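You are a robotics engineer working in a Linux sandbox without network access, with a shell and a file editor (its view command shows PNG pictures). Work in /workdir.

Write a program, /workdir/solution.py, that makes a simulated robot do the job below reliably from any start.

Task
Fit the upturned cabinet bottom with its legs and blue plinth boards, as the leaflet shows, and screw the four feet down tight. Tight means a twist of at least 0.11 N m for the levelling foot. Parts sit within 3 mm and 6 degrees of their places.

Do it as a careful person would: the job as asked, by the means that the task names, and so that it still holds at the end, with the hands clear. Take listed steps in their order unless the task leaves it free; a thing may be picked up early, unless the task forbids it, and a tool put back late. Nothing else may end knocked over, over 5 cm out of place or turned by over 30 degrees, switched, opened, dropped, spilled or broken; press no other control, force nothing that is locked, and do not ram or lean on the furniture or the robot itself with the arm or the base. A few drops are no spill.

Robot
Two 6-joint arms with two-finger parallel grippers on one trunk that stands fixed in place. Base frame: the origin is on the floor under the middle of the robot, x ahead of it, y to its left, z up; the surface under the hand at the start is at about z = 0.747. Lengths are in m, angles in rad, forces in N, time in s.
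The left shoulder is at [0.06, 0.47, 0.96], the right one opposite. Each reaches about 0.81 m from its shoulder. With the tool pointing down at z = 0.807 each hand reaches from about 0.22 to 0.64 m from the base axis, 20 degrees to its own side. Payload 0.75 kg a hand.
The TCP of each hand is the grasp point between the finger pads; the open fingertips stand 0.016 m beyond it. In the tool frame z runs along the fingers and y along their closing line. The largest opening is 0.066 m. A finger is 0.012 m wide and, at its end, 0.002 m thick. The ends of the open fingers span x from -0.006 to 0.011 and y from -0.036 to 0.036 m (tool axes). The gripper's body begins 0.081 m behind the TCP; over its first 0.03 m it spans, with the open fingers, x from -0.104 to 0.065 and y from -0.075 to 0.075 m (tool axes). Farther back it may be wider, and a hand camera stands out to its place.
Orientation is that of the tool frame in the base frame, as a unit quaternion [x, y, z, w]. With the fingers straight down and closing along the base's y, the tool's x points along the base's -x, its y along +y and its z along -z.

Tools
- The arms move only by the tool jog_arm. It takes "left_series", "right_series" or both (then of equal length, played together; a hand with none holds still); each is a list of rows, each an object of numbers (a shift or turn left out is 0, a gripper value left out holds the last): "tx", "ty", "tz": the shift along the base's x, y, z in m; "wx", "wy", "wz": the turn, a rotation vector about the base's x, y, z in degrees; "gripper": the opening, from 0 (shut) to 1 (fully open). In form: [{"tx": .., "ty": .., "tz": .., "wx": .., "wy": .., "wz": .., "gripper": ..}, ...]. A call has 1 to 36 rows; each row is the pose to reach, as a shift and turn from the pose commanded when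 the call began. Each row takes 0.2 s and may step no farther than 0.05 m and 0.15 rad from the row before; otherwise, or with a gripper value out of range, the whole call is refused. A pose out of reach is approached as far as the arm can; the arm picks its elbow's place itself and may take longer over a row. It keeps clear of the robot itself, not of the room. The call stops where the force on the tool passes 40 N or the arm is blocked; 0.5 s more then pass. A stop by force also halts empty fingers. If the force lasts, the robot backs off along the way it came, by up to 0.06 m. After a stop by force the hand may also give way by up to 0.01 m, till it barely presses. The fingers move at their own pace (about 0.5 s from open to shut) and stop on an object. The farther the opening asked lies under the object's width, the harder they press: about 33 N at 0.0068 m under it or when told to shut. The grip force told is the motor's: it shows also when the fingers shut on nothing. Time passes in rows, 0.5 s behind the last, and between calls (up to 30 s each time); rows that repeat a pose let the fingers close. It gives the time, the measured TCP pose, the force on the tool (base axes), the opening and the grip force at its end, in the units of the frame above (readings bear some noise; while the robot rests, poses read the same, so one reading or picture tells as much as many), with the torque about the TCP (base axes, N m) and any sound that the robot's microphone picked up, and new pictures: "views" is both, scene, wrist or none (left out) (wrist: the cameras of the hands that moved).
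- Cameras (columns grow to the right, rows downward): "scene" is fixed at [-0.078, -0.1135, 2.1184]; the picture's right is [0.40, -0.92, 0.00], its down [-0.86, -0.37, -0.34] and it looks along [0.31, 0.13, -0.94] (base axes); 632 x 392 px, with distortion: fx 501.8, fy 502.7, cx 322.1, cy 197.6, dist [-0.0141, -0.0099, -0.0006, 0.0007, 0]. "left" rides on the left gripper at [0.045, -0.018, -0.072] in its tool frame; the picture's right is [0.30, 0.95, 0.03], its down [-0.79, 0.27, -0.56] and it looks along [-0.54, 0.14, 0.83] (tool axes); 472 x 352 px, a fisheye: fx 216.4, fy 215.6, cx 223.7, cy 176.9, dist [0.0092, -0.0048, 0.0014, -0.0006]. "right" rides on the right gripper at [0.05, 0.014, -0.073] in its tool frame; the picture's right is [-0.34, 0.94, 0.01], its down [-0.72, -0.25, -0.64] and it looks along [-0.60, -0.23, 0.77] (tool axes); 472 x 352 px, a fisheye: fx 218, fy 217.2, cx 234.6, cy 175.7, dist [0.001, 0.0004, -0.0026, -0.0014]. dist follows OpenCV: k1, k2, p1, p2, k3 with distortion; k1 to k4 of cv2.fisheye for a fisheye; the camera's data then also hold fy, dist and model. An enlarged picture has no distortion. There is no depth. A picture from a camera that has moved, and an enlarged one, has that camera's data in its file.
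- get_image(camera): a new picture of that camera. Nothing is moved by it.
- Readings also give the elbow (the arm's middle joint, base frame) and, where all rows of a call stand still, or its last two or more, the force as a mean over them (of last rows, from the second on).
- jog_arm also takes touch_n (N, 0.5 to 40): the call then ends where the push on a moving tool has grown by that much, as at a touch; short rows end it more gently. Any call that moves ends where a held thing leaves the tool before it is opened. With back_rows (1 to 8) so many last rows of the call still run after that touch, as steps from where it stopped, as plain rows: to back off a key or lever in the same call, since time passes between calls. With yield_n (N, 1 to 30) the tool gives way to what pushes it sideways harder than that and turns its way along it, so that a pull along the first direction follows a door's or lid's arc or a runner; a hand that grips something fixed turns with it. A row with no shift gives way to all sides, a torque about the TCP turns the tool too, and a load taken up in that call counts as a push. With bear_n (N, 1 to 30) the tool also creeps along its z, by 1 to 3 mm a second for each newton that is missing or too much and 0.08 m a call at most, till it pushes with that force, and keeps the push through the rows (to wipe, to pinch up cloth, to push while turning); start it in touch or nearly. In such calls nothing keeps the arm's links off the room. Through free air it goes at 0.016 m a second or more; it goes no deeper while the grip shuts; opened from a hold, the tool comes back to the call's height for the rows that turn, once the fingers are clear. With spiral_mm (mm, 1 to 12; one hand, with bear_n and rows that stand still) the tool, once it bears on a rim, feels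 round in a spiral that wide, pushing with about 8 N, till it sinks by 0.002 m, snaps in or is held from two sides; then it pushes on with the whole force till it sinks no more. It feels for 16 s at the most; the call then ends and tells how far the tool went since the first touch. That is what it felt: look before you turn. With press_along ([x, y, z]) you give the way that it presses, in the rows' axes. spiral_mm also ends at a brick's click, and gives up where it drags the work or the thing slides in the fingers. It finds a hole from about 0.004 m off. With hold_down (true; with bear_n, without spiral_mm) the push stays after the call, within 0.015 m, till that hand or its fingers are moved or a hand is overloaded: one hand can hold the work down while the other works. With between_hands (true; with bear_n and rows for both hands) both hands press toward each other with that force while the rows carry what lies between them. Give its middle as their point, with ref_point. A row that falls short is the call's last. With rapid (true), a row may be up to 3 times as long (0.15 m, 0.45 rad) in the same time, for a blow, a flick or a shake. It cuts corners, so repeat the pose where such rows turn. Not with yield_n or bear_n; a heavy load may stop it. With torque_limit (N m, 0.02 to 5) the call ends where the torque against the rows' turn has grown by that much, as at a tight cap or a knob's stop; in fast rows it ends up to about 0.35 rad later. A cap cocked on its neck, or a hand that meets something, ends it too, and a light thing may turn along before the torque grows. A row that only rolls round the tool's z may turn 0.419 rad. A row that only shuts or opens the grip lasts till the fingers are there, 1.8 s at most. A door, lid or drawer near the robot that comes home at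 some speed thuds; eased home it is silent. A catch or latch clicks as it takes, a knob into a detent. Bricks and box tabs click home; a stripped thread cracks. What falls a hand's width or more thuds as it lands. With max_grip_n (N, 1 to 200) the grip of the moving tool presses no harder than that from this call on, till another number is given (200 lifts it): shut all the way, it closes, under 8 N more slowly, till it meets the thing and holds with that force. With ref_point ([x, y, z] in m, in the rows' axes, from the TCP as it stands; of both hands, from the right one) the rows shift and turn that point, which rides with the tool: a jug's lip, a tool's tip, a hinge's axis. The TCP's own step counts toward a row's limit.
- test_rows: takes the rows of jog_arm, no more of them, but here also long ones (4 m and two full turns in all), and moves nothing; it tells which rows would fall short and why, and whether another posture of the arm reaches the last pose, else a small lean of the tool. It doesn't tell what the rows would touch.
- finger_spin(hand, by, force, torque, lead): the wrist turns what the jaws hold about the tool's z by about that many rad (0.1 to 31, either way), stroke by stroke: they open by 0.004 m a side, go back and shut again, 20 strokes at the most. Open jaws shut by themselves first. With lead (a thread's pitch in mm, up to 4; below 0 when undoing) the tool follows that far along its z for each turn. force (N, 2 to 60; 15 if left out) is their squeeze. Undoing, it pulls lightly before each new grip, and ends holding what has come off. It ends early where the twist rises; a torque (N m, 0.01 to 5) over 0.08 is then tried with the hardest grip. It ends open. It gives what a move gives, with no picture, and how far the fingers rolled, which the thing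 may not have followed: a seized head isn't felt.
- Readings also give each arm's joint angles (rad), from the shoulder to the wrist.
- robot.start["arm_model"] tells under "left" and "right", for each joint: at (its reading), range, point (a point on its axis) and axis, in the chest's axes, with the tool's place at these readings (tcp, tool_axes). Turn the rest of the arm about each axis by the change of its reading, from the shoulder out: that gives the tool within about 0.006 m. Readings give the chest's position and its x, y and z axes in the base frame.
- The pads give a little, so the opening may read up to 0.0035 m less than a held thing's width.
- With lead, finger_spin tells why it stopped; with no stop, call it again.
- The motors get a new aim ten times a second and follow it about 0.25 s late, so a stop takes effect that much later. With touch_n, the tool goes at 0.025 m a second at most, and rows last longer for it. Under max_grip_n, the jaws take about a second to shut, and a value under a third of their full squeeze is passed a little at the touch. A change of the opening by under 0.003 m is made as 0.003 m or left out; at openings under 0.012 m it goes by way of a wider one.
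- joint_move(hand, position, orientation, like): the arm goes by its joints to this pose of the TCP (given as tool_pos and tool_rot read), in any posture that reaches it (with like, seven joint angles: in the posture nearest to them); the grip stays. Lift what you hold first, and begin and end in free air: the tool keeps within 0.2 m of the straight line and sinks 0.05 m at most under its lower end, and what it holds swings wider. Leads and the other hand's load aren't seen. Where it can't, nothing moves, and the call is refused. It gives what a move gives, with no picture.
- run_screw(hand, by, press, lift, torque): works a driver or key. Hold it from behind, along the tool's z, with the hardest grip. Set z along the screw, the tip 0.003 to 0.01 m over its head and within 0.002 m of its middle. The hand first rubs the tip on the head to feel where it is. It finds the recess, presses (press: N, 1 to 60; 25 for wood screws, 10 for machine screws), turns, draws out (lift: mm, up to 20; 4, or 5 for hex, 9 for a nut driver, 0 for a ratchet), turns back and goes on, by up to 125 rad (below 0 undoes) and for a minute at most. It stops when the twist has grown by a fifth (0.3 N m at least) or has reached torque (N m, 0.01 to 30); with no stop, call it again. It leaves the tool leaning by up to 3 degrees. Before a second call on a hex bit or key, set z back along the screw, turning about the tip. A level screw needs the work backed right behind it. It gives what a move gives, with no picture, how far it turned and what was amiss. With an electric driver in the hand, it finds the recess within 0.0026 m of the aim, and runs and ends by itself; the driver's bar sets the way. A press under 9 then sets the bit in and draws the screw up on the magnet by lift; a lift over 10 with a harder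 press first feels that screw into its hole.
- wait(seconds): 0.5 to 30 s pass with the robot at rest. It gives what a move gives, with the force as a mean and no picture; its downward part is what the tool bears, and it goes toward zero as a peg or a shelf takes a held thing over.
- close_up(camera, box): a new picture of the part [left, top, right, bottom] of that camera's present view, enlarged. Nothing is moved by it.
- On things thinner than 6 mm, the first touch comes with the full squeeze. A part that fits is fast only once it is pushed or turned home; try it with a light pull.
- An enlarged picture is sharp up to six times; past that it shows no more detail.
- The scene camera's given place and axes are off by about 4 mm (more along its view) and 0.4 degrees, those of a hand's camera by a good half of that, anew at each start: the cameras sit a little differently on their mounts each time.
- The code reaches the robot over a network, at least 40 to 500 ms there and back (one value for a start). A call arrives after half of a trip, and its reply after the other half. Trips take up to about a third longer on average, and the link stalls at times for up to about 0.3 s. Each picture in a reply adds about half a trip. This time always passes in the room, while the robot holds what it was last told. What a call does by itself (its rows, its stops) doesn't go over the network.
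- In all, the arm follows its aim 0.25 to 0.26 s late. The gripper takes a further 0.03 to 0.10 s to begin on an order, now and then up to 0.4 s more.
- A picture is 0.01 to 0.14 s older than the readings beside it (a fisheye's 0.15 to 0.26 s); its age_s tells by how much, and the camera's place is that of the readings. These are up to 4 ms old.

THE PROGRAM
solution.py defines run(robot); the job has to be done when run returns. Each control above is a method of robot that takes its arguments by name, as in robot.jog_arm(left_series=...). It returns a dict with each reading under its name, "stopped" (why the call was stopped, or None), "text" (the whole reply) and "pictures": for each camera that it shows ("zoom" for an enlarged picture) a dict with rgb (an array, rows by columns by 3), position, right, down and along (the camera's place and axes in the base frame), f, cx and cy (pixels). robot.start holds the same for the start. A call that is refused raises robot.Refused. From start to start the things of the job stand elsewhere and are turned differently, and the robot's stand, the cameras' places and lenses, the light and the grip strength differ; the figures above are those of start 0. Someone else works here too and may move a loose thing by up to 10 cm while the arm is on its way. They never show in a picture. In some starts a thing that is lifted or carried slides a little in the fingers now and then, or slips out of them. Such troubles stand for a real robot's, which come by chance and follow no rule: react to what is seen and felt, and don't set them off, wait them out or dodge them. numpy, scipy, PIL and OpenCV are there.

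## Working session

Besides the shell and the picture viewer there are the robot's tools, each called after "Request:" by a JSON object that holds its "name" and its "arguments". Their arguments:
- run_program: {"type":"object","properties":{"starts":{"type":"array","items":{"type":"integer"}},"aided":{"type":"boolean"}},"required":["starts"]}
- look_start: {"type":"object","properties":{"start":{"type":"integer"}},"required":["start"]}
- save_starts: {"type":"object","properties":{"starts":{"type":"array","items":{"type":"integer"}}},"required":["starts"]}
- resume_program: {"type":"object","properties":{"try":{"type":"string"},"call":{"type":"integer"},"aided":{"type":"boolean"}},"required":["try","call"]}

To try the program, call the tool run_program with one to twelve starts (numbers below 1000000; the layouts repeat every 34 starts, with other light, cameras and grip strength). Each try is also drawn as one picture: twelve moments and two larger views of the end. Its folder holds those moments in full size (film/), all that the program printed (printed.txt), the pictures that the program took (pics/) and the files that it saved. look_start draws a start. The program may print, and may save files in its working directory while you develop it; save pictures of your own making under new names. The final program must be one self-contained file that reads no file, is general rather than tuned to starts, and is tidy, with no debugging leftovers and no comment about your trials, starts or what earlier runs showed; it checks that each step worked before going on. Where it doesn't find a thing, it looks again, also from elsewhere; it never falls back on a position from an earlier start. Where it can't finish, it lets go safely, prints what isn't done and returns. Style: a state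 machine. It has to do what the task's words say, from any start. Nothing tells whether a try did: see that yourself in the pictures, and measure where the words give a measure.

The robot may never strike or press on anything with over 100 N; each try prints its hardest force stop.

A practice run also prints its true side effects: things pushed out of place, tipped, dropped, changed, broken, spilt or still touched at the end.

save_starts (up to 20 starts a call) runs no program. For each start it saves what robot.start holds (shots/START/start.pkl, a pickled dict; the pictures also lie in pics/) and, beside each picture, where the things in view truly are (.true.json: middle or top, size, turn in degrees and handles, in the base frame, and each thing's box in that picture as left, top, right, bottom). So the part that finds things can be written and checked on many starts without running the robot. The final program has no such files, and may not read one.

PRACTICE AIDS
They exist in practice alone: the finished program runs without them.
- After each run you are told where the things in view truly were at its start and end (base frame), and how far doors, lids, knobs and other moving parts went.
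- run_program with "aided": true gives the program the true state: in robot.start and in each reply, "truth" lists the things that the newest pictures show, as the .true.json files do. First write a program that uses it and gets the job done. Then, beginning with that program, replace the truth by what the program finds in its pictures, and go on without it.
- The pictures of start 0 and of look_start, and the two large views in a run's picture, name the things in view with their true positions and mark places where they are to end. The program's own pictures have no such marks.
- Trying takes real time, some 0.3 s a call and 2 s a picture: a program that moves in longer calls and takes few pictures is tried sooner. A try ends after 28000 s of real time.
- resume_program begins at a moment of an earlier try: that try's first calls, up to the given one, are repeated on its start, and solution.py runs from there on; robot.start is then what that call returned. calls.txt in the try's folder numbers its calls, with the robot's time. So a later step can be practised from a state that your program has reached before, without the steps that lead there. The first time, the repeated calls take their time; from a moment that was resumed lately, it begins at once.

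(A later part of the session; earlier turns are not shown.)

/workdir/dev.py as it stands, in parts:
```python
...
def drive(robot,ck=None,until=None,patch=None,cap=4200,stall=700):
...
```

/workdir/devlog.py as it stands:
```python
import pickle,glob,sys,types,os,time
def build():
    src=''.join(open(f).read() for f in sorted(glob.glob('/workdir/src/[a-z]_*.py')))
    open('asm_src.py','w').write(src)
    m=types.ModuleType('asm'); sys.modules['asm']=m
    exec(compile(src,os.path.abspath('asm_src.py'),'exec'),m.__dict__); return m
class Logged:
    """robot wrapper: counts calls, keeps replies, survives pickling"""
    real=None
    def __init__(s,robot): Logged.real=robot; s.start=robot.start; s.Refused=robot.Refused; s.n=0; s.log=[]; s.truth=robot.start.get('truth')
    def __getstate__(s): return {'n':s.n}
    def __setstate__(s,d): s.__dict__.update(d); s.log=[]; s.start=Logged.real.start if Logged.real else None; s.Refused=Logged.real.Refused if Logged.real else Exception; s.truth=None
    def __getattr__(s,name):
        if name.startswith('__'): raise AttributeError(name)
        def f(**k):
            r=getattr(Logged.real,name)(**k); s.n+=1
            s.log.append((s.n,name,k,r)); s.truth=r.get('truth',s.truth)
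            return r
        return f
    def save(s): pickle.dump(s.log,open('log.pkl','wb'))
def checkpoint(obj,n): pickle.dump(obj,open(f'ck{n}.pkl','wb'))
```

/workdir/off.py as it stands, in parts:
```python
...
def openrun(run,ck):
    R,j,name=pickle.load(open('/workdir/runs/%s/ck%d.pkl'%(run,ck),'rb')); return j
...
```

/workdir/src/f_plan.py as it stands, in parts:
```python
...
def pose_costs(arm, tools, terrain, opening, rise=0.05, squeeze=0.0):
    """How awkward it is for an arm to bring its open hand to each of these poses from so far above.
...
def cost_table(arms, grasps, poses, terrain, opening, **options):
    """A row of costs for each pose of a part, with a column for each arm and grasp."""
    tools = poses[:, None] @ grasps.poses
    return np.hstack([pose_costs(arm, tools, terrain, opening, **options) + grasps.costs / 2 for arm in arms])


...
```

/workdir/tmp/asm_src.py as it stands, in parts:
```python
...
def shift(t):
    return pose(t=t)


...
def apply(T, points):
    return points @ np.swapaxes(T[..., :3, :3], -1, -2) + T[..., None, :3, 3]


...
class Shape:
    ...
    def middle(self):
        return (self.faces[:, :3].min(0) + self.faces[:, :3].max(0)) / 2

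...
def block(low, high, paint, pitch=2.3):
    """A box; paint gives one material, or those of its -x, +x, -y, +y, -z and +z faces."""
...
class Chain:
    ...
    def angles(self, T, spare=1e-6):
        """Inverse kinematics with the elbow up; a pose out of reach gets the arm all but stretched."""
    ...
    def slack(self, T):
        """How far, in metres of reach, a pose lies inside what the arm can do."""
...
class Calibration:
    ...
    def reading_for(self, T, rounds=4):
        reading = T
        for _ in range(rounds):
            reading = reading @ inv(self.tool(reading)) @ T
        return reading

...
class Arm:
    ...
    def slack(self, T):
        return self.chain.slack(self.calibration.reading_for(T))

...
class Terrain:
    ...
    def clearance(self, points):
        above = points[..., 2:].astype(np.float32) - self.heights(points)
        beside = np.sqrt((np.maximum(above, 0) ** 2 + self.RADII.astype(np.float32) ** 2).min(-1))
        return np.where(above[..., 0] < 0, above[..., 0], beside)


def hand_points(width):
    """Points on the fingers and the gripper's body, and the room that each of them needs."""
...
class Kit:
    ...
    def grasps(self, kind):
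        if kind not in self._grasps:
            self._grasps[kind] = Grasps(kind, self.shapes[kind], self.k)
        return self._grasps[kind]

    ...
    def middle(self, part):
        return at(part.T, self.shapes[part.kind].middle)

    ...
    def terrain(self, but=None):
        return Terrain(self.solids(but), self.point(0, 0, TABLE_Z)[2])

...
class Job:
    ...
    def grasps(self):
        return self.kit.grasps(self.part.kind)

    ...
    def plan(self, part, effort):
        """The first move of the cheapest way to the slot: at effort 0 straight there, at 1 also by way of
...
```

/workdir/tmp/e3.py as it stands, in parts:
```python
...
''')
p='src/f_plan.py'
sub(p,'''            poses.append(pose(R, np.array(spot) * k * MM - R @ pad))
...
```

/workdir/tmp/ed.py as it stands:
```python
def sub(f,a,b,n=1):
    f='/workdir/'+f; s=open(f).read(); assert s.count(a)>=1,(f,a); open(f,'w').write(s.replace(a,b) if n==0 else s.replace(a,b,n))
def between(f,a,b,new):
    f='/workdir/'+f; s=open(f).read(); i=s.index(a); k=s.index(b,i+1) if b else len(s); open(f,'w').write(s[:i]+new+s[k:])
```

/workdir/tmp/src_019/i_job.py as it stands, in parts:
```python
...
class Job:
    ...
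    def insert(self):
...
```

Request:
{"name": "run_program", "arguments": {"starts": [44,83,24,64,2,13,49,58], "aided": true}}

```text
start 44: the program ran to its end; ended at 228 s after 68 calls; force stops 0; side effects: pb leg1 is still touched; picture: runs/033_start44/film.png
truly, at the start (base frame, m): leg socket middle [0.426, 0.485, 0.762], turned -175.0 degrees; square leg middle [0.35, -0.075, 0.791], turned 90.0 degrees; leg socket middle [0.353, 0.195, 0.774], turned 154.0 degrees; square leg middle [0.631, 0.075, 0.776], turned 90.0 degrees; leg socket middle [0.341, 0.074, 0.774], turned 108.0 degrees; square leg middle [0.447, -0.067, 0.798], turned 26.0 degrees; leg socket middle [0.342, 0.002, 0.774], turned 90.0 degrees; square leg middle [0.602, 0.131, 0.789], turned 6.0 degrees; long plinth board middle [0.452, 0.307, 0.789], turned -4.0 degrees; short plinth board middle [0.383, -0.204, 0.789], turned -180.0 degrees; long plinth board middle [0.444, 0.396, 0.789], turned -2.0 degrees; short plinth board middle [0.533, -0.204, 0.789], turned -180.0 degrees; levelling foot middle [0.351, -0.142, 0.772], turned -171.0 degrees; levelling foot middle [0.412, -0.141, 0.772], turned 157.0 degrees; levelling foot middle [0.473, -0.141, 0.772], turned 103.0 degrees; levelling foot middle [0.621, -0.152, 0.758], turned -51.0 degrees
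truly, at the end (base frame, m): leg socket middle [0.426, 0.485, 0.762], turned -175.0 degrees; square leg middle [0.35, -0.075, 0.791], turned 90.0 degrees; leg socket middle [0.353, 0.195, 0.774], turned 154.0 degrees; square leg middle [0.442, 0.041, 0.851], turned 89.0 degrees; leg socket middle [0.341, 0.074, 0.774], turned 108.0 degrees; square leg middle [0.447, -0.067, 0.798], turned 26.0 degrees; square leg middle [0.602, 0.131, 0.789], turned 6.0 degrees; long plinth board middle [0.452, 0.307, 0.789], turned -4.0 degrees; short plinth board middle [0.383, -0.204, 0.789], turned -180.0 degrees; long plinth board middle [0.444, 0.396, 0.789], turned -2.0 degrees; short plinth board middle [0.533, -0.204, 0.789], turned -180.0 degrees; levelling foot middle [0.351, -0.142, 0.772], turned -171.0 degrees; levelling foot middle [0.412, -0.141, 0.772], turned 157.0 degrees; levelling foot middle [0.473, -0.141, 0.772], turned 103.0 degrees; levelling foot middle [0.621, -0.152, 0.758], turned -51.0 degrees; plinth kit board middle [0.451, 0.11, 0.759], turned -90.0 degrees
odd leg 43 [631.0 75.0 776.0]
held [('square leg', 0)]
0 done; reviews 0 real 416

start 83: the program ran to its end; ended at 234 s after 57 calls; force stops 0; side effects: pb leg2 is still touched; picture: runs/033_start83/film.png
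truly, at the start (base frame, m): leg socket middle [0.301, 0.12, 0.786], turned 86.0 degrees; square leg middle [0.29, -0.18, 0.803], turned -95.0 degrees; leg socket middle [0.296, 0.047, 0.786], turned -108.0 degrees; square leg middle [0.349, -0.149, 0.801], turned 177.0 degrees; leg socket middle [0.291, -0.027, 0.786], turned 86.0 degrees; square leg middle [0.579, -0.146, 0.789], turned 86.0 degrees; leg socket middle [0.29, -0.091, 0.786], turned 92.0 degrees; square leg middle [0.531, -0.235, 0.801], turned 15.0 degrees; long plinth board middle [0.429, 0.189, 0.801], turned -10.0 degrees; short plinth board middle [0.313, -0.314, 0.801], turned 176.0 degrees; long plinth board middle [0.409, 0.429, 0.778], turned 26.0 degrees; short plinth board middle [0.466, -0.325, 0.801], turned 176.0 degrees; levelling foot middle [0.418, -0.373, 0.769], turned 92.0 degrees; levelling foot middle [0.31, -0.37, 0.769], turned 158.0 degrees; levelling foot middle [0.409, -0.256, 0.784], turned -123.0 degrees; levelling foot middle [0.472, -0.26, 0.784], turned -58.0 degrees
truly, at the end (base frame, m): leg socket middle [0.301, 0.12, 0.786], turned 86.0 degrees; square leg middle [0.29, -0.18, 0.803], turned -95.0 degrees; leg socket middle [0.296, 0.047, 0.786], turned -108.0 degrees; square leg middle [0.349, -0.149, 0.801], turned 177.0 degrees; leg socket middle [0.291, -0.027, 0.786], turned 86.0 degrees; square leg middle [0.388, -0.068, 0.862], turned 86.0 degrees; leg socket middle [0.29, -0.091, 0.786], turned 92.0 degrees; square leg middle [0.531, -0.235, 0.801], turned 15.0 degrees; long plinth board middle [0.429, 0.189, 0.801], turned -10.0 degrees; short plinth board middle [0.313, -0.314, 0.801], turned 176.0 degrees; long plinth board middle [0.409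, 0.429, 0.778], turned 26.0 degrees; short plinth board middle [0.466, -0.325, 0.801], turned 176.0 degrees; levelling foot middle [0.418, -0.373, 0.769], turned 92.0 degrees; levelling foot middle [0.31, -0.37, 0.769], turned 158.0 degrees; levelling foot middle [0.409, -0.256, 0.784], turned -123.0 degrees; levelling foot middle [0.472, -0.26, 0.784], turned -58.0 degrees
odd leg 39 [579.0 -146.0 789.0]
held [('square leg', 1)]
0 done; reviews 0 real 454

start 24: the program did not end by itself; ended at 103 s after 23 calls; force stops 0; side effects: none; picture: runs/033_start24/film.png
truly, at the start (base frame, m): leg socket middle [0.298, 0.344, 0.771], turned 94.0 degrees; square leg middle [0.335, 0.041, 0.787], turned 98.0 degrees; leg socket middle [0.305, 0.283, 0.771], turned 108.0 degrees; square leg middle [0.55, 0.301, 0.785], turned -45.0 degrees; leg socket middle [0.346, 0.396, 0.77], turned 140.0 degrees; square leg middle [0.457, 0.051, 0.787], turned 95.0 degrees; leg socket middle [0.318, 0.14, 0.771], turned 113.0 degrees; square leg middle [0.579, 0.05, 0.785], turned -64.0 degrees; long plinth board middle [0.377, 0.646, 0.757], turned 13.0 degrees; short plinth board middle [0.378, -0.086, 0.785], turned -175.0 degrees; long plinth board middle [0.412, 0.501, 0.785], turned 10.0 degrees; short plinth board middle [0.528, -0.073, 0.785], turned -175.0 degrees; levelling foot middle [0.341, -0.026, 0.769], turned -118.0 degrees; levelling foot middle [0.634, -0.034, 0.762], turned -94.0 degrees; levelling foot middle [0.436, -0.14, 0.754], turned 8.0 degrees; levelling foot middle [0.523, -0.01, 0.769], turned 113.0 degrees
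truly, at the end (base frame, m): leg socket middle [0.298, 0.344, 0.771], turned 94.0 degrees; square leg middle [0.335, 0.041, 0.787], turned 98.0 degrees; leg socket middle [0.305, 0.283, 0.771], turned 108.0 degrees; square leg middle [0.55, 0.301, 0.785], turned -45.0 degrees; leg socket middle [0.346, 0.396, 0.77], turned 140.0 degrees; square leg middle [0.457, 0.051, 0.787], turned 95.0 degrees; leg socket middle [0.318, 0.14, 0.771], turned 113.0 degrees; square leg middle [0.579, 0.05, 0.785], turned -64.0 degrees; long plinth board middle [0.377, 0.646, 0.757], turned 13.0 degrees; short plinth board middle [0.378, -0.086, 0.785], turned -175.0 degrees; long plinth board middle [0.412, 0.501, 0.785], turned 10.0 degrees; short plinth board middle [0.528, -0.073, 0.785], turned -175.0 degrees; levelling foot middle [0.341, -0.026, 0.769], turned -118.0 degrees; levelling foot middle [0.634, -0.034, 0.762], turned -94.0 degrees; levelling foot middle [0.436, -0.14, 0.754], turned 8.0 degrees; levelling foot middle [0.523, -0.01, 0.769], turned 113.0 degrees
odd foot 90 [634.0 -34.0 762.0]

start 64: the program ran to its end; ended at 510 s after 127 calls; force stops 0; side effects: pb foot3 is still touched; picture: runs/033_start64/film.png
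truly, at the start (base frame, m): leg socket middle [0.389, 0.223, 0.786], turned -94.0 degrees; square leg middle [0.377, -0.071, 0.803], turned 86.0 degrees; leg socket middle [0.384, 0.151, 0.786], turned 86.0 degrees; square leg middle [0.438, -0.075, 0.803], turned 172.0 degrees; leg socket middle [0.382, 0.092, 0.786], turned 90.0 degrees; square leg middle [0.624, -0.026, 0.801], turned 178.0 degrees; leg socket middle [0.374, 0.007, 0.786], turned -94.0 degrees; square leg middle [0.614, -0.119, 0.801], turned -127.0 degrees; long plinth board middle [0.517, 0.285, 0.801], turned 0.0 degrees; short plinth board middle [0.4, -0.202, 0.801], turned 176.0 degrees; long plinth board middle [0.56, 0.482, 0.79], turned -3.0 degrees; short plinth board middle [0.55, -0.213, 0.801], turned 176.0 degrees; levelling foot middle [0.415, -0.269, 0.769], turned 69.0 degrees; levelling foot middle [0.433, -0.141, 0.784], turned 180.0 degrees; levelling foot middle [0.494, -0.146, 0.784], turned -4.0 degrees; levelling foot middle [0.696, -0.182, 0.769], turned 73.0 degrees
truly, at the end (base frame, m): leg socket middle [0.389, 0.223, 0.786], turned -94.0 degrees; square leg middle [0.377, -0.071, 0.803], turned 86.0 degrees; leg socket middle [0.384, 0.151, 0.786], turned 86.0 degrees; square leg middle [0.438, -0.075, 0.803], turned 172.0 degrees; leg socket middle [0.382, 0.092, 0.786], turned 90.0 degrees; square leg middle [0.624, -0.026, 0.801], turned 178.0 degrees; leg socket middle [0.374, 0.007, 0.786], turned -94.0 degrees; square leg middle [0.614, -0.119, 0.801], turned -127.0 degrees; long plinth board middle [0.517, 0.285, 0.801], turned 0.0 degrees; short plinth board middle [0.4, -0.202, 0.801], turned 176.0 degrees; long plinth board middle [0.56, 0.482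, 0.79], turned -3.0 degrees; short plinth board middle [0.551, -0.213, 0.801], turned 176.0 degrees; levelling foot middle [0.415, -0.269, 0.769], turned 69.0 degrees; levelling foot middle [0.433, -0.141, 0.784], turned 180.0 degrees; levelling foot middle [0.494, -0.146, 0.784], turned -4.0 degrees; levelling foot middle [0.475, 0.036, 0.885], turned -111.0 degrees
odd foot 180 [696.0 -182.0 769.0]
held [('levelling foot', 1)]
0 done; reviews 0 real 661

start 2: the program ran to its end; ended at 119 s after 36 calls; force stops 0; side effects: pb long0 is still touched; picture: runs/033_start2/film.png
truly, at the start (base frame, m): leg socket middle [0.459, 0.247, 0.783], turned -17.0 degrees; square leg middle [0.294, -0.142, 0.801], turned 79.0 degrees; leg socket middle [0.383, 0.21, 0.783], turned 97.0 degrees; square leg middle [0.356, -0.155, 0.801], turned 79.0 degrees; leg socket middle [0.298, 0.015, 0.783], turned -180.0 degrees; square leg middle [0.562, -0.084, 0.799], turned -170.0 degrees; leg socket middle [0.302, -0.052, 0.784], turned 90.0 degrees; square leg middle [0.549, -0.16, 0.799], turned -3.0 degrees; long plinth board middle [0.504, 0.44, 0.769], turned -7.0 degrees; short plinth board middle [0.317, -0.263, 0.799], turned 169.0 degrees; long plinth board middle [0.503, 0.291, 0.799], turned -23.0 degrees; short plinth board middle [0.453, -0.311, 0.799], turned 169.0 degrees; levelling foot middle [0.28, -0.21, 0.782], turned -105.0 degrees; levelling foot middle [0.298, -0.334, 0.766], turned -151.0 degrees; levelling foot middle [0.404, -0.235, 0.782], turned 180.0 degrees; levelling foot middle [0.387, -0.354, 0.766], turned -34.0 degrees
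truly, at the end (base frame, m): leg socket middle [0.459, 0.247, 0.783], turned -17.0 degrees; square leg middle [0.294, -0.142, 0.801], turned 79.0 degrees; leg socket middle [0.383, 0.21, 0.783], turned 97.0 degrees; square leg middle [0.356, -0.155, 0.801], turned 79.0 degrees; leg socket middle [0.298, 0.015, 0.783], turned -180.0 degrees; square leg middle [0.562, -0.084, 0.799], turned -170.0 degrees; leg socket middle [0.302, -0.052, 0.784], turned 90.0 degrees; square leg middle [0.549, -0.16, 0.799], turned -3.0 degrees; long plinth board middle [0.411, 0.029, 0.868], turned -102.0 degrees; short plinth board middle [0.317, -0.263, 0.799], turned 169.0 degrees; long plinth board middle [0.503, 0.291, 0.799], turned -23.0 degrees; short plinth board middle [0.453, -0.311, 0.799], turned 169.0 degrees; levelling foot middle [0.28, -0.21, 0.782], turned -105.0 degrees; levelling foot middle [0.298, -0.334, 0.766], turned -151.0 degrees; levelling foot middle [0.404, -0.235, 0.782], turned 180.0 degrees; levelling foot middle [0.387, -0.354, 0.766], turned -34.0 degrees
odd long 43 [504.0 440.0 769.0]
held [('long plinth board', 1)]
0 done; reviews 0 real 338

start 13: the program ran to its end; ended at 210 s after 64 calls; force stops 0; side effects: pb foot0 is still touched; picture: runs/033_start13/film.png
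truly, at the start (base frame, m): leg socket middle [0.37, 0.167, 0.78], turned -116.0 degrees; square leg middle [0.332, -0.131, 0.797], turned 81.0 degrees; leg socket middle [0.355, 0.083, 0.78], turned -91.0 degrees; square leg middle [0.394, -0.14, 0.797], turned 81.0 degrees; leg socket middle [0.344, 0.007, 0.78], turned 91.0 degrees; square leg middle [0.576, -0.123, 0.795], turned 142.0 degrees; leg socket middle [0.315, -0.079, 0.779], turned -153.0 degrees; square leg middle [0.517, -0.159, 0.797], turned 81.0 degrees; long plinth board middle [0.482, 0.221, 0.795], turned -8.0 degrees; short plinth board middle [0.345, -0.266, 0.795], turned 171.0 degrees; long plinth board middle [0.574, 0.37, 0.795], turned -136.0 degrees; short plinth board middle [0.496, -0.29, 0.795], turned 171.0 degrees; levelling foot middle [0.439, -0.251, 0.775], turned -9.0 degrees; levelling foot middle [0.337, -0.327, 0.763], turned -148.0 degrees; levelling foot middle [0.596, -0.246, 0.763], turned -159.0 degrees; levelling foot middle [0.507, -0.227, 0.778], turned 24.0 degrees
truly, at the end (base frame, m): leg socket middle [0.37, 0.167, 0.78], turned -116.0 degrees; square leg middle [0.332, -0.131, 0.797], turned 81.0 degrees; leg socket middle [0.355, 0.083, 0.78], turned -91.0 degrees; square leg middle [0.394, -0.14, 0.797], turned 81.0 degrees; leg socket middle [0.344, 0.007, 0.78], turned 91.0 degrees; square leg middle [0.576, -0.123, 0.795], turned 142.0 degrees; leg socket middle [0.315, -0.079, 0.779], turned -153.0 degrees; square leg middle [0.517, -0.159, 0.797], turned 81.0 degrees; long plinth board middle [0.482, 0.221, 0.795], turned -8.0 degrees; short plinth board middle [0.345, -0.266, 0.795], turned 171.0 degrees; long plinth board middle [0.574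, 0.37, 0.795], turned -136.0 degrees; short plinth board middle [0.496, -0.29, 0.795], turned 172.0 degrees; levelling foot middle [0.446, -0.027, 0.882], turned 73.0 degrees; levelling foot middle [0.337, -0.327, 0.763], turned -148.0 degrees; levelling foot middle [0.596, -0.246, 0.763], turned -159.0 degrees; levelling foot middle [0.507, -0.227, 0.778], turned 24.0 degrees
odd foot 44 [439.0 -251.0 775.0]
held [('levelling foot', 2)]
0 done; reviews 0 real 408

start 49: the program ran to its end; ended at 136 s after 41 calls; force stops 0; side effects: pb leg2 is still touched; picture: runs/033_start49/film.png
truly, at the start (base frame, m): leg socket middle [0.301, 0.12, 0.786], turned 86.0 degrees; square leg middle [0.29, -0.18, 0.803], turned -95.0 degrees; leg socket middle [0.296, 0.047, 0.786], turned -108.0 degrees; square leg middle [0.349, -0.149, 0.801], turned 177.0 degrees; leg socket middle [0.291, -0.027, 0.786], turned 86.0 degrees; square leg middle [0.579, -0.146, 0.789], turned 86.0 degrees; leg socket middle [0.29, -0.091, 0.786], turned 92.0 degrees; square leg middle [0.531, -0.235, 0.801], turned 15.0 degrees; long plinth board middle [0.429, 0.189, 0.801], turned -10.0 degrees; short plinth board middle [0.313, -0.314, 0.801], turned 176.0 degrees; long plinth board middle [0.409, 0.429, 0.778], turned 26.0 degrees; short plinth board middle [0.466, -0.325, 0.801], turned 176.0 degrees; levelling foot middle [0.418, -0.373, 0.769], turned 92.0 degrees; levelling foot middle [0.31, -0.37, 0.769], turned 158.0 degrees; levelling foot middle [0.409, -0.256, 0.784], turned -123.0 degrees; levelling foot middle [0.472, -0.26, 0.784], turned -58.0 degrees
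truly, at the end (base frame, m): leg socket middle [0.301, 0.12, 0.786], turned 86.0 degrees; square leg middle [0.29, -0.18, 0.803], turned -95.0 degrees; leg socket middle [0.296, 0.047, 0.786], turned -108.0 degrees; square leg middle [0.349, -0.149, 0.801], turned 177.0 degrees; leg socket middle [0.291, -0.027, 0.786], turned 86.0 degrees; square leg middle [0.389, -0.068, 0.864], turned 86.0 degrees; leg socket middle [0.29, -0.091, 0.786], turned 92.0 degrees; square leg middle [0.531, -0.235, 0.801], turned 15.0 degrees; long plinth board middle [0.429, 0.189, 0.801], turned -10.0 degrees; short plinth board middle [0.313, -0.314, 0.801], turned 176.0 degrees; long plinth board middle [0.409, 0.429, 0.778], turned 26.0 degrees; short plinth board middle [0.466, -0.325, 0.801], turned 176.0 degrees; levelling foot middle [0.418, -0.373, 0.769], turned 92.0 degrees; levelling foot middle [0.31, -0.37, 0.769], turned 158.0 degrees; levelling foot middle [0.409, -0.256, 0.784], turned -123.0 degrees; levelling foot middle [0.472, -0.26, 0.784], turned -58.0 degrees
odd leg 39 [579.0 -146.0 789.0]
held [('square leg', 1)]
0 done; reviews 0 real 365

start 58: the program ran to its end; ended at 695 s after 146 calls; force stops 0; side effects: pb foot2 is still touched; picture: runs/033_start58/film.png
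truly, at the start (base frame, m): leg socket middle [0.298, 0.344, 0.771], turned 94.0 degrees; square leg middle [0.335, 0.041, 0.787], turned 98.0 degrees; leg socket middle [0.305, 0.283, 0.771], turned 108.0 degrees; square leg middle [0.55, 0.301, 0.785], turned -45.0 degrees; leg socket middle [0.346, 0.396, 0.77], turned 140.0 degrees; square leg middle [0.457, 0.051, 0.787], turned 95.0 degrees; leg socket middle [0.318, 0.14, 0.771], turned 113.0 degrees; square leg middle [0.579, 0.05, 0.785], turned -64.0 degrees; long plinth board middle [0.377, 0.646, 0.757], turned 13.0 degrees; short plinth board middle [0.378, -0.086, 0.785], turned -175.0 degrees; long plinth board middle [0.412, 0.501, 0.785], turned 10.0 degrees; short plinth board middle [0.528, -0.073, 0.785], turned -175.0 degrees; levelling foot middle [0.341, -0.026, 0.769], turned -118.0 degrees; levelling foot middle [0.634, -0.034, 0.762], turned -94.0 degrees; levelling foot middle [0.436, -0.14, 0.754], turned 8.0 degrees; levelling foot middle [0.523, -0.01, 0.769], turned 113.0 degrees
truly, at the end (base frame, m): leg socket middle [0.298, 0.344, 0.771], turned 94.0 degrees; square leg middle [0.335, 0.041, 0.787], turned 98.0 degrees; leg socket middle [0.305, 0.283, 0.771], turned 108.0 degrees; square leg middle [0.55, 0.301, 0.785], turned -45.0 degrees; leg socket middle [0.346, 0.396, 0.77], turned 140.0 degrees; square leg middle [0.457, 0.051, 0.787], turned 95.0 degrees; leg socket middle [0.318, 0.14, 0.771], turned 113.0 degrees; square leg middle [0.579, 0.05, 0.785], turned -64.0 degrees; long plinth board middle [0.377, 0.646, 0.757], turned 13.0 degrees; short plinth board middle [0.378, -0.086, 0.785], turned -175.0 degrees; long plinth board middle [0.412, 0.501, 0.785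], turned 10.0 degrees; short plinth board middle [0.528, -0.073, 0.785], turned -175.0 degrees; levelling foot middle [0.341, -0.026, 0.769], turned -118.0 degrees; levelling foot middle [0.634, -0.034, 0.762], turned -94.0 degrees; levelling foot middle [0.397, 0.047, 0.767], turned -149.0 degrees; levelling foot middle [0.524, -0.01, 0.769], turned 113.0 degrees
odd foot 90 [634.0 -34.0 762.0]
DEV ABORT release 145
0 done; reviews 0 real 904
```

```bash
cd /workdir && tail -5 runs/033_start24/trace.txt | cut -c1-900; cat runs/033_start24/printed.txt | tail; free -m; dmesg 2>/dev/null | tail -5; echo; sed -n '/^CHOOSE/,$p' runs/033_start58/trace.txt | grep -v "see panel" | cut -c1-170 | head -150
```

```text
     see work 0.32 350 [1.6 -19.5 0.1 -0.0 0.0 0.0] #22
     see work 0.37 348 [1.4 -18.4 0.0 -0.0 -0.0 0.0] #22
     see work 0.28 346 [0.5 -5.7 0.1 -0.0 0.0 0.0] #22
    found {'long': 2, 'short': 2, 'leg': 4, 'socket': 4, 'foot': 4} long 6.0 (420,498,784) t0; short 8.1 (383,-89,781) t0; foot 8.8 (344,-27,767) t0; socket 9.3 (311,280,767) t0; socket 9.1 (352,392,767) t0; socket 9.0 (305,342,769) t1; leg 7.9 (340,37,786) t0; leg 7.5 (462,47,785) t0; foot 7.2 (528,-14,767) t0; leg 6.8 (585,45,783) t0; socket 7.5 (324,136,767) t1; short 5.1 (532,-77,783) t0; foot 5.6 (439,-143,750) t0; leg 4.3 (558,296,782) t1; long 4.0 (386,644,755) t39; foot 5.5 (641,-38,761) t112
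CHOOSE #22 t=72 real=219 
odd foot 90 [634.0 -34.0 762.0]
               total        used        free      shared  buff/cache   available
Mem:            3984         372        3178          13         662        3612
Swap:              0           0           0

CHOOSE #22 t=72 real=303 
INSPECT #22 t=72 real=318 
    found {'foot': 1} foot 5.0 (637,-39,763) t88
CHOOSE #28 t=102 real=340 
HUNT #28 t=102 real=352 
SURVEY #28 t=102 real=352 
    found {'long': 2, 'short': 2, 'leg': 4, 'socket': 4, 'foot': 1} long 4.6 (420,496,787) t0; short 5.9 (383,-89,786) t0; short 6.0 (531,-78,785) t1; socket 7.1 (323,134
CHOOSE #45 t=194 real=437 
INSPECT #45 t=194 real=447 
    found {'foot': 1} foot 4.5 (639,-38,761) t86
CHOOSE #51 t=239 real=474 
HUNT #51 t=239 real=486 
INSPECT #51 t=239 real=486 
    found {'foot': 1} foot 5.6 (638,-40,760) t90
CHOOSE #60 t=291 real=518 
HUNT #60 t=291 real=529 
INSPECT #60 t=291 real=529 
    found {'foot': 1} foot 3.0 (631,296,797) t126
CHOOSE #66 t=328 real=554 
APPROACH #66 t=328 real=566 near right foot left cost 15.9 final False lean 21/41 at [631.5 296.5 798.0]
     see foot 0.40 126 [3.3 -2.8 3.0 -0.5 6.3 2.4] #68
     see foot 0.47 116 [2.3 -3.4 1.0 0.8 10.8 4.4] #68
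INSPECT #68 t=352 real=577 
    found {'foot': 1} foot 2.7 (624,375,777) t97
CHOOSE #74 t=369 real=593 
HUNT #74 t=369 real=605 
SURVEY #74 t=369 real=605 
    found {'long': 2, 'short': 2, 'leg': 4, 'socket': 4, 'foot': 1} long 5.6 (419,496,786) t0; short 5.0 (382,-88,783) t0; leg 5.9 (584,44,785) t0; socket 6.4 (354,392,76
CHOOSE #89 t=440 real=687 
INSPECT #89 t=440 real=697 
    found {'foot': 1} foot 4.7 (640,-37,759) t89
CHOOSE #95 t=486 real=723 
HUNT #95 t=486 real=733 
INSPECT #95 t=486 real=733 
    found {'foot': 1} foot 4.5 (637,-39,762) t87
CHOOSE #101 t=517 real=754 
HUNT #101 t=517 real=763 
INSPECT #101 t=517 real=763 
    found {'foot': 1} foot 2.3 (394,622,782) t76
CHOOSE #109 t=560 real=791 
APPROACH #109 t=560 real=794 near right foot left cost 7.0 final True lean 38/38 at [394.6 622.7 782.3]
     see foot 0.09 186 [-3.0 -12.3 -9.7 4.4 0.0 -0.5] #111
     see foot 0.06 180 [-1.2 5.4 7.8 -4.4 6.5 -2.1] #111
INSPECT #111 t=574 real=801 
    found {'foot': 1} foot 1.7 (309,629,763) t108
CHOOSE #118 t=596 real=820 
HUNT #118 t=596 real=831 
INSPECT #118 t=596 real=831 
    found {'foot': 1} foot 1.5 (437,-144,759) t0
CHOOSE #126 t=641 real=860 
APPROACH #126 t=641 real=863 near right foot right cost 6.8 final False lean 15/15 at [438.0 -144.0 759.0]
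     see foot 0.82 124 [1.2 0.7 -3.6 -0.0 0.6 -0.0] #128
     see foot 0.81 124 [0.1 0.2 -0.3 -0.4 0.2 -0.2] #131
GRASP #131 t=663 real=876 
    grip 0.0 -> 38.2 F [-8.4 -7.4 3.8] [-0.1 1.2 0.7 0.1 0.0 -0.1]
CARRY #133 t=668 real=879 
     see foot 0.73 134 [0.3 -0.1 -0.1 -0.3 1.1 -0.1] #138
SET_DOWN #138 t=682 real=892 
    hover 15.0 [-0.2 0.1 13.8 0.1 -0.0 -0.0] F [2.8 3.4 1.6] #140
    press 2 to -8.0 [0.5 0.0 0.2 -0.1 -0.0 0.1] F [-4.9 -6.6 7.4] load 3.2 #145
RELEASE #145 t=695 real=904 
```

```bash
cd /workdir && cat > tmp/q22.py <<'E'
from q17 import *
import resource
for n in (28,60,101):
    j=openrun('033_start58',n); kit=j.kit; kind='foot'
    p=min((p for p in kit.loose if p.kind==kind),key=lambda p:p.T[2,2]); c=kit.middle(p)
    if n>28: kit.loose=[q for q in kit.loose if q.kind in ('foot','x')]
    g=kit.grasps(kind); ter=kit.terrain(p); tools=p.T@g.poses
    for a in j.arms.values():
        print(n,a.side,f1(c*1e3),p.T[:3,2],len(g.poses))
        lean=np.arccos(-tools[:,2,2].clip(-1,1))/DEG; rd=a.calibration.reading_for(tools); sl=a.chain.slack(rd); sl2=a.chain.slack(shift(.05*Z)@rd)
        pts,needs=hand_points(g.opening); cl=(ter.clearance(apply(tools,pts))-needs); room=cl.min(1)
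        bad=np.minimum(np.minimum(sl,sl2+2*MM),room)-(lean>70)
        for i in np.argsort(-bad)[:6]: print('  lean %.0f glean %.0f yz %.2f slack %.1f %.1f room %.1f'%(lean[i],np.arccos(-g.poses[i,2,2])/DEG,tools[i,2,1],sl[i]*1e3,sl2[i]*1e3,room[i]*1e3),f1(pts[cl[i].argmin()]*1e3),a.chain.angles(rd[i]))
    print(resource.getrusage(0).ru_maxrss/1e3); m=j.plan(p,2); print(m.cost,m.skew,m.goal[2,2],resource.getrusage(0).ru_maxrss/1e3)
E
cd tmp; timeout 550 python q22.py | cut -c1-200
```

```text
28 left [637.1 -39.5 763.8] [ 1.   -0.09  0.03] 1560
  lean 37 glean 120 yz 0.35 slack -45.7 -45.4 room -31.5 [-28.6 -57.6 -60.0] [-0.74 -0.04  0.    0.15  0.92  2.3 ]
  lean 44 glean 128 yz -0.35 slack -46.9 -32.3 room -36.7 [27.0 57.6 -60.0] [-0.77 -0.06  0.    0.31  0.82 -0.97]
  lean 42 glean 112 yz -0.58 slack -47.2 -42.8 room -34.0 [35.0 58.3 -81.0] [-0.65 -0.07  0.   -0.27  0.87 -0.61]
  lean 42 glean 112 yz 0.58 slack -47.6 -40.1 room -47.6 [-28.6 -57.6 -60.0] [-0.66 -0.07  0.   -0.27  0.87  2.53]
  lean 44 glean 128 yz 0.35 slack -47.7 -31.8 room -40.0 [-28.6 -57.6 -60.0] [-0.77 -0.07  0.    0.31  0.82  2.17]
  lean 44 glean 128 yz -0.35 slack -47.9 -35.3 room -39.9 [27.0 57.6 -60.0] [-0.77 -0.07  0.    0.31  0.81 -0.97]
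28 right [637.1 -39.5 763.8] [ 1.   -0.09  0.03] 1560
  lean 43 glean 105 yz -0.64 slack -13.6 3.6 room -28.6 [-104.0 21.0 -81.0] [ 0.55  0.1   0.35  0.51  0.72 -2.69]
  lean 57 glean 105 yz 0.81 slack -8.0 14.6 room -31.1 [68.0 0.0 -59.0] [ 0.49  0.13  0.54  1.11  0.61 -0.07]
  lean 43 glean 105 yz 0.64 slack -18.6 0.9 room -31.8 [68.0 -16.5 -59.0] [0.54 0.08 0.29 0.5  0.75 0.47]
  lean 55 glean 98 yz -0.81 slack -34.2 -8.2 room -5.4 [-2.0 29.8 16.0] [ 0.47 -0.    0.26  0.97  0.84 -3.02]
  lean 57 glean 105 yz -0.81 slack -20.0 -38.3 room -32.8 [-104.0 7.0 -81.0] [0.5  0.14 0.57 1.14 0.59 3.05]
  lean 34 glean 112 yz -0.42 slack -33.6 -18.2 room -36.8 [-104.0 35.0 -81.0] [ 0.64  0.    0.08  0.01  0.9  -2.32]
219.696
inf 0.0 0.9999999999999997 929.996Traceback (most recent call last):
  File "/workdir/tmp/q22.py", line 5, in <module>
    p=min((p for p in kit.loose if p.kind==kind),key=lambda p:p.T[2,2]); c=kit.middle(p)
ValueError: min() iterable argument is empty
```

```bash
cd /workdir && sed -i 's/for n in (28,60,101):/for n in (28,51,95,101):/; s/if n>28: //; s/for a in j.arms.values():/for a in [j.arms["right"]]:/' tmp/q22.py && python - <<'E'
import sys; sys.path.insert(0,'/workdir/tmp')
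from ed import *
sub('tmp/q22.py',"    p=min(","    if not any(p.kind==kind for p in kit.loose): continue\n    p=min(")
sub('src/f_plan.py','''    tools = poses[:, None] @ grasps.poses
    return np.hstack([pose_costs(arm, tools, terrain, opening, **options) + grasps.costs / 2 for arm in arms])
''','''    return np.block([[pose_costs(arm, some[:, None] @ grasps.poses, terrain, opening, **options) + grasps.costs / 2
                      for arm in arms] for some in np.array_split(poses, len(poses) // 30 + 1)])
''')
E
cd tmp; timeout 550 python q22.py | cut -c1-200
```

```text
28 right [637.1 -39.5 763.8] [ 1.   -0.09  0.03] 1560
  lean 40 glean 120 yz 0.42 slack 0.9 9.1 room 5.9 [9.5 -29.8 16.0] [ 0.67  0.17  0.46 -0.18  0.62  0.99]
  lean 45 glean 128 yz 0.42 slack 9.7 21.6 room -1.2 [51.5 -33.0 -59.0] [ 0.71  0.22  0.6  -0.5   0.48  1.32]
  lean 46 glean 112 yz -0.64 slack 6.6 20.9 room -1.5 [-2.0 29.8 16.0] [ 0.58  0.2   0.58  0.48  0.47 -2.67]
  lean 45 glean 128 yz -0.42 slack 10.3 23.1 room -2.0 [-90.2 35.0 -81.0] [ 0.71  0.22  0.61 -0.52  0.47 -1.81]
  lean 46 glean 112 yz 0.64 slack 4.6 18.6 room -2.7 [9.5 -29.8 16.0] [0.58 0.19 0.56 0.47 0.49 0.48]
  lean 45 glean 128 yz 0.42 slack 4.9 18.6 room -2.7 [51.5 -33.0 -59.0] [ 0.7   0.19  0.56 -0.49  0.49  1.3 ]
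197.684
17.256408058647036 0.0 2.1981922472189338e-16 289.876
```

```bash
cd /workdir && python tmp/lint.py | grep -v unused; cp -r src tmp/src_034; cat > solution.py <<'E'
import sys; sys.path.insert(0,'/workdir')
from dev import *
def run(robot):
    drive(robot,cap=5400,stall=1000)
E
cat sm.py tt.py sh.py
```

```text
undefined x in top
undefined y in top
unknown attrs {'joint_move'}
never used set() lines 2240 longest 128
import sys,glob,re
C=dict(APPROACH='a',GRASP='g',CARRY='c',ENTER='E',BACK_OUT='B',SEAT='S',SCREW='w',SET_DOWN='D',VERIFY='V',INSPECT='I',SURVEY='Y',STOW='T',SLIPPED='!',REVIEW='R',CENTRE='',SHOVE='H',TIP='X')
for p in sys.argv[1:]:
  for d in sorted(glob.glob('/workdir/runs/%s*'%p)):
    out=[];cur=None
    for l in open(d+'/trace.txt'):
        w=l.split()
        if w[0]=='APPROACH':
            m=re.match(r'APPROACH #(\d+) t=\d+ real=\d+ (.*) (left|right) cost \S+ final (\w+) lean (\d+)/(\d+)',l)
            name=''.join(x[0] for x in m[2].split()[:-1])+m[2].split()[-1][0].upper()
            if name!=cur: cur=name; out.append(' %s#%s:'%(name,m[1]))
            out.append('l' if m[3]=='left' else 'r')
        elif w[0] in C: out.append(C[w[0]])
        elif 'force on the tool' in l: out.append('F')
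        elif 'reach' in l: out.append('^')
        elif '!!' in l and 'torque' not in l: out.append('?')
    s=''.join(out)
    s=re.sub(r'((l|r)gw)\1+',lambda m:'(%sw%d)'%(m[2],len(m[0])//3),s).replace('gcESV','.')
    print(d.split('/')[-1],s)
import sys,re,glob
d=glob.glob('/workdir/runs/%s*'%sys.argv[1])[0] if '_' in sys.argv[1] else None
a,b=map(int,sys.argv[2:4]); n=0
for l in open(d+'/trace.txt'):
    m=re.search(r'#(\d+)',l)
    if m: n=int(m[1])
    if a<=n<=b: print(re.sub(r' t=\d+ real=\d+','',l.strip())[:160])
import sys,glob
from PIL import Image,ImageDraw
d=glob.glob('/workdir/runs/'+sys.argv[1]+'*')[0]; cols=int(sys.argv[2]); size=int(sys.argv[3])
fs=[f for p in sys.argv[4:] for f in sorted(glob.glob(d+'/'+p+'*'))if f[-3:] in('jpg','png')]
W=Image.new('RGB',(size*cols,size*((len(fs)+cols-1)//cols)))
for i,f in enumerate(fs):
    im=Image.open(f).convert('RGB'); s=size/max(im.size); im=im.resize((int(im.width*s),int(im.height*s)),Image.LANCZOS); ImageDraw.Draw(im).text((3,3),f.split('/')[-1],fill=(255,255,0)); W.paste(im,(i%cols*size,i//cols*size))
W.save('/workdir/tmp/m.png')
```

Request:
{"name": "run_program", "arguments": {"starts": [35,56,48,58], "aided": true}}

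```text
start 35: the program ran to its end; ended at 1752 s after 833 calls; force stops 0; side effects: pb short1 is still touched; pb long0 is still touched; picture: runs/034_start35/film.png
truly, at the start (base frame, m): leg socket middle [0.527, 0.259, 0.771], turned 63.0 degrees; square leg middle [0.644, -0.078, 0.787], turned -69.0 degrees; leg socket middle [0.479, 0.171, 0.771], turned 49.0 degrees; square leg middle [0.425, -0.071, 0.789], turned 64.0 degrees; leg socket middle [0.437, 0.12, 0.771], turned 15.0 degrees; square leg middle [0.481, -0.103, 0.789], turned 60.0 degrees; leg socket middle [0.393, 0.024, 0.771], turned 57.0 degrees; square leg middle [0.591, -0.147, 0.787], turned -146.0 degrees; long plinth board middle [0.763, 0.399, 0.787], turned -19.0 degrees; short plinth board middle [0.329, -0.175, 0.787], turned 150.0 degrees; long plinth board middle [0.68, 0.34, 0.787], turned -29.0 degrees; short plinth board middle [0.467, -0.256, 0.787], turned 150.0 degrees; levelling foot middle [0.332, -0.1, 0.769], turned 6.0 degrees; levelling foot middle [0.389, -0.132, 0.769], turned -121.0 degrees; levelling foot middle [0.445, -0.165, 0.769], turned 25.0 degrees; levelling foot middle [0.502, -0.198, 0.769], turned -125.0 degrees
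truly, at the end (base frame, m): leg socket middle [0.514, 0.021, 0.775], turned -120.0 degrees; square leg middle [0.588, 0.149, 0.806], turned -120.0 degrees; leg socket middle [0.588, 0.149, 0.775], turned 60.0 degrees; square leg middle [0.654, 0.113, 0.806], turned 60.0 degrees; leg socket middle [0.58, -0.017, 0.776], turned 60.0 degrees; square leg middle [0.58, -0.016, 0.806], turned 150.0 degrees; leg socket middle [0.653, 0.112, 0.776], turned 60.0 degrees; square leg middle [0.514, 0.021, 0.806], turned -120.0 degrees; long plinth board middle [0.43, 0.043, 0.79], turned -120.0 degrees; short plinth board middle [0.64, 0.163, 0.802], turned -30.0 degrees; long plinth board middle [0.626, 0.044, 0.802], turned 60.0 degrees; short plinth board middle [0.344, -0.006, 0.803], turned -120.0 degrees; levelling foot middle [0.333, -0.1, 0.769], turned 6.0 degrees; levelling foot middle [0.389, -0.133, 0.769], turned -121.0 degrees; levelling foot middle [0.446, -0.166, 0.769], turned 25.0 degrees; levelling foot middle [0.503, -0.198, 0.769], turned -125.0 degrees
DEV ABORT stow 833
11 done; reviews 0 real 2602

start 56: the program ran to its end; ended at 3452 s after 1529 calls; force stops 0; side effects: none; picture: runs/034_start56/film.png
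truly, at the start (base frame, m): leg socket middle [0.42, 0.278, 0.774], turned 64.0 degrees; square leg middle [0.492, -0.016, 0.789], turned -27.0 degrees; leg socket middle [0.406, 0.214, 0.774], turned 82.0 degrees; square leg middle [0.416, -0.034, 0.791], turned 76.0 degrees; leg socket middle [0.376, 0.119, 0.774], turned -104.0 degrees; square leg middle [0.622, -0.013, 0.789], turned -88.0 degrees; leg socket middle [0.361, 0.037, 0.774], turned 83.0 degrees; square leg middle [0.62, -0.133, 0.778], turned -12.0 degrees; long plinth board middle [0.546, 0.332, 0.789], turned -9.0 degrees; short plinth board middle [0.357, -0.155, 0.789], turned 166.0 degrees; long plinth board middle [0.596, 0.488, 0.789], turned 57.0 degrees; short plinth board middle [0.504, -0.191, 0.789], turned 166.0 degrees; levelling foot middle [0.388, -0.227, 0.757], turned -119.0 degrees; levelling foot middle [0.4, -0.1, 0.772], turned 95.0 degrees; levelling foot middle [0.572, -0.274, 0.757], turned -147.0 degrees; levelling foot middle [0.561, -0.143, 0.769], turned 16.0 degrees
truly, at the end (base frame, m): leg socket middle [0.472, 0.073, 0.778], turned 76.0 degrees; square leg middle [0.541, 0.056, 0.807], turned -14.0 degrees; leg socket middle [0.541, 0.056, 0.778], turned -104.0 degrees; leg socket middle [0.506, 0.21, 0.778], turned -104.0 degrees; leg socket middle [0.575, 0.193, 0.778], turned 76.0 degrees; square leg middle [0.506, 0.21, 0.807], turned 76.0 degrees; long plinth board middle [0.567, 0.122, 0.803], turned 76.0 degrees; short plinth board middle [0.498, 0.031, 0.803], turned -14.0 degrees; long plinth board middle [0.481, 0.144, 0.803], turned -104.0 degrees; short plinth board middle [0.551, 0.235, 0.803], turned -15.0 degrees; levelling foot middle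 [0.541, 0.056, 0.839], turned -31.0 degrees; levelling foot middle [0.575, 0.193, 0.839], turned -169.0 degrees; levelling foot middle [0.506, 0.21, 0.839], turned -51.0 degrees; levelling foot middle [0.472, 0.073, 0.839], turned 125.0 degrees
15 done; reviews 2 real 4141 flB(-0.2,-0.2,-0.4) nlB(0.5,-0.8,-0.4) lsB(0.4,-2.2,-0.4) rsB(0.1,0.2,-0.4) flF(0.2,0.3,-0.1) frF(-0.1,0.3,-0.1) nlF(0.1,-0.3,-0.1) nrF(-0.2,-0.3,-0.1)

start 48: the program ran to its end; ended at 3200 s after 1356 calls; force stops 0; side effects: none; picture: runs/034_start48/film.png
truly, at the start (base frame, m): leg socket middle [0.305, 0.173, 0.777], turned 89.0 degrees; square leg middle [0.31, -0.14, 0.795], turned 89.0 degrees; leg socket middle [0.303, 0.109, 0.777], turned 89.0 degrees; square leg middle [0.628, -0.207, 0.759], turned -9.0 degrees; leg socket middle [0.303, 0.019, 0.777], turned -96.0 degrees; square leg middle [0.575, 0.102, 0.793], turned -100.0 degrees; leg socket middle [0.298, -0.04, 0.777], turned 89.0 degrees; square leg middle [0.573, -0.121, 0.793], turned -72.0 degrees; long plinth board middle [0.4, 0.241, 0.793], turned 0.0 degrees; short plinth board middle [0.342, -0.279, 0.793], turned 179.0 degrees; long plinth board middle [0.444, 0.408, 0.793], turned -105.0 degrees; short plinth board middle [0.502, -0.281, 0.793], turned 179.0 degrees; levelling foot middle [0.309, -0.211, 0.775], turned 40.0 degrees; levelling foot middle [0.374, -0.212, 0.775], turned 164.0 degrees; levelling foot middle [0.466, -0.318, 0.771], turned -121.0 degrees; levelling foot middle [0.504, -0.214, 0.775], turned 64.0 degrees
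truly, at the end (base frame, m): leg socket middle [0.41, 0.13, 0.781], turned 88.0 degrees; square leg middle [0.482, -0.019, 0.811], turned -92.0 degrees; leg socket middle [0.407, -0.018, 0.781], turned 88.0 degrees; square leg middle [0.407, -0.018, 0.811], turned 178.0 degrees; leg socket middle [0.482, -0.019, 0.781], turned -92.0 degrees; square leg middle [0.485, 0.129, 0.811], turned 179.0 degrees; leg socket middle [0.485, 0.129, 0.781], turned 89.0 degrees; square leg middle [0.41, 0.13, 0.811], turned -92.0 degrees; long plinth board middle [0.493, 0.055, 0.807], turned 88.0 degrees; short plinth board middle [0.443, -0.055, 0.807], turned 179.0 degrees; long plinth board middle [0.4, 0.056, 0.808], turned -92.0 degrees; short plinth board middle [0.45, 0.166, 0.807], turned -1.0 degrees; levelling foot middle [0.41, 0.13, 0.845], turned 99.0 degrees; levelling foot middle [0.482, -0.019, 0.845], turned -77.0 degrees; levelling foot middle [0.407, -0.018, 0.845], turned -112.0 degrees; levelling foot middle [0.485, 0.129, 0.845], turned 157.0 degrees
15 done; reviews 1 real 3971 flB(0.4,-0.1,-0.6) nlB(-0.4,-0.9,0.4)t1 lsB(0.0,-1.9,-0.6) rsB(0.0,0.9,-0.6) flF(0.3,0.0,-0.0) frF(0.1,0.2,-0.0) nlF(-0.1,-0.2,-0.0) nrF(-0.3,-0.0,-0.0)

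start 58: the program ran to its end; ended at 4236 s after 1639 calls; force stops 0; side effects: none; picture: runs/034_start58/film.png
truly, at the start (base frame, m): leg socket middle [0.298, 0.344, 0.771], turned 94.0 degrees; square leg middle [0.335, 0.041, 0.787], turned 98.0 degrees; leg socket middle [0.305, 0.283, 0.771], turned 108.0 degrees; square leg middle [0.55, 0.301, 0.785], turned -45.0 degrees; leg socket middle [0.346, 0.396, 0.77], turned 140.0 degrees; square leg middle [0.457, 0.051, 0.787], turned 95.0 degrees; leg socket middle [0.318, 0.14, 0.771], turned 113.0 degrees; square leg middle [0.579, 0.05, 0.785], turned -64.0 degrees; long plinth board middle [0.377, 0.646, 0.757], turned 13.0 degrees; short plinth board middle [0.378, -0.086, 0.785], turned -175.0 degrees; long plinth board middle [0.412, 0.501, 0.785], turned 10.0 degrees; short plinth board middle [0.528, -0.073, 0.785], turned -175.0 degrees; levelling foot middle [0.341, -0.026, 0.769], turned -118.0 degrees; levelling foot middle [0.634, -0.034, 0.762], turned -94.0 degrees; levelling foot middle [0.436, -0.14, 0.754], turned 8.0 degrees; levelling foot middle [0.523, -0.01, 0.769], turned 113.0 degrees
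truly, at the end (base frame, m): leg socket middle [0.474, 0.308, 0.774], turned 95.0 degrees; square leg middle [0.474, 0.308, 0.803], turned -175.0 degrees; leg socket middle [0.415, 0.164, 0.774], turned 94.0 degrees; square leg middle [0.485, 0.17, 0.803], turned 4.0 degrees; leg socket middle [0.403, 0.303, 0.774], turned 95.0 degrees; square leg middle [0.404, 0.303, 0.803], turned -175.0 degrees; leg socket middle [0.485, 0.17, 0.774], turned 94.0 degrees; square leg middle [0.415, 0.164, 0.803], turned -86.0 degrees; long plinth board middle [0.401, 0.233, 0.799], turned -86.0 degrees; short plinth board middle [0.437, 0.34, 0.799], turned 4.0 degrees; long plinth board middle [0.488, 0.24, 0.799], turned 94.0 degrees; short plinth board middle [0.452, 0.133, 0.799], turned -176.0 degrees; levelling foot middle [0.474, 0.308, 0.835], turned -34.0 degrees; levelling foot middle [0.415, 0.164, 0.835], turned -164.0 degrees; levelling foot middle [0.404, 0.303, 0.835], turned 0.0 degrees; levelling foot middle [0.485, 0.17, 0.835], turned 155.0 degrees
14 done; reviews 2 real 4973 flB(0.2,0.2,-0.0)t1 nlB(0.3,-0.7,-0.0) lsB(0.1,-1.3,-0.0) rsB(0.3,0.7,-0.0) flF(-0.4,-0.2,0.7) frF(0.1,0.2,0.7) nlF(0.3,-0.7,0.7) nrF(-0.1,-0.3,0.7)
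```

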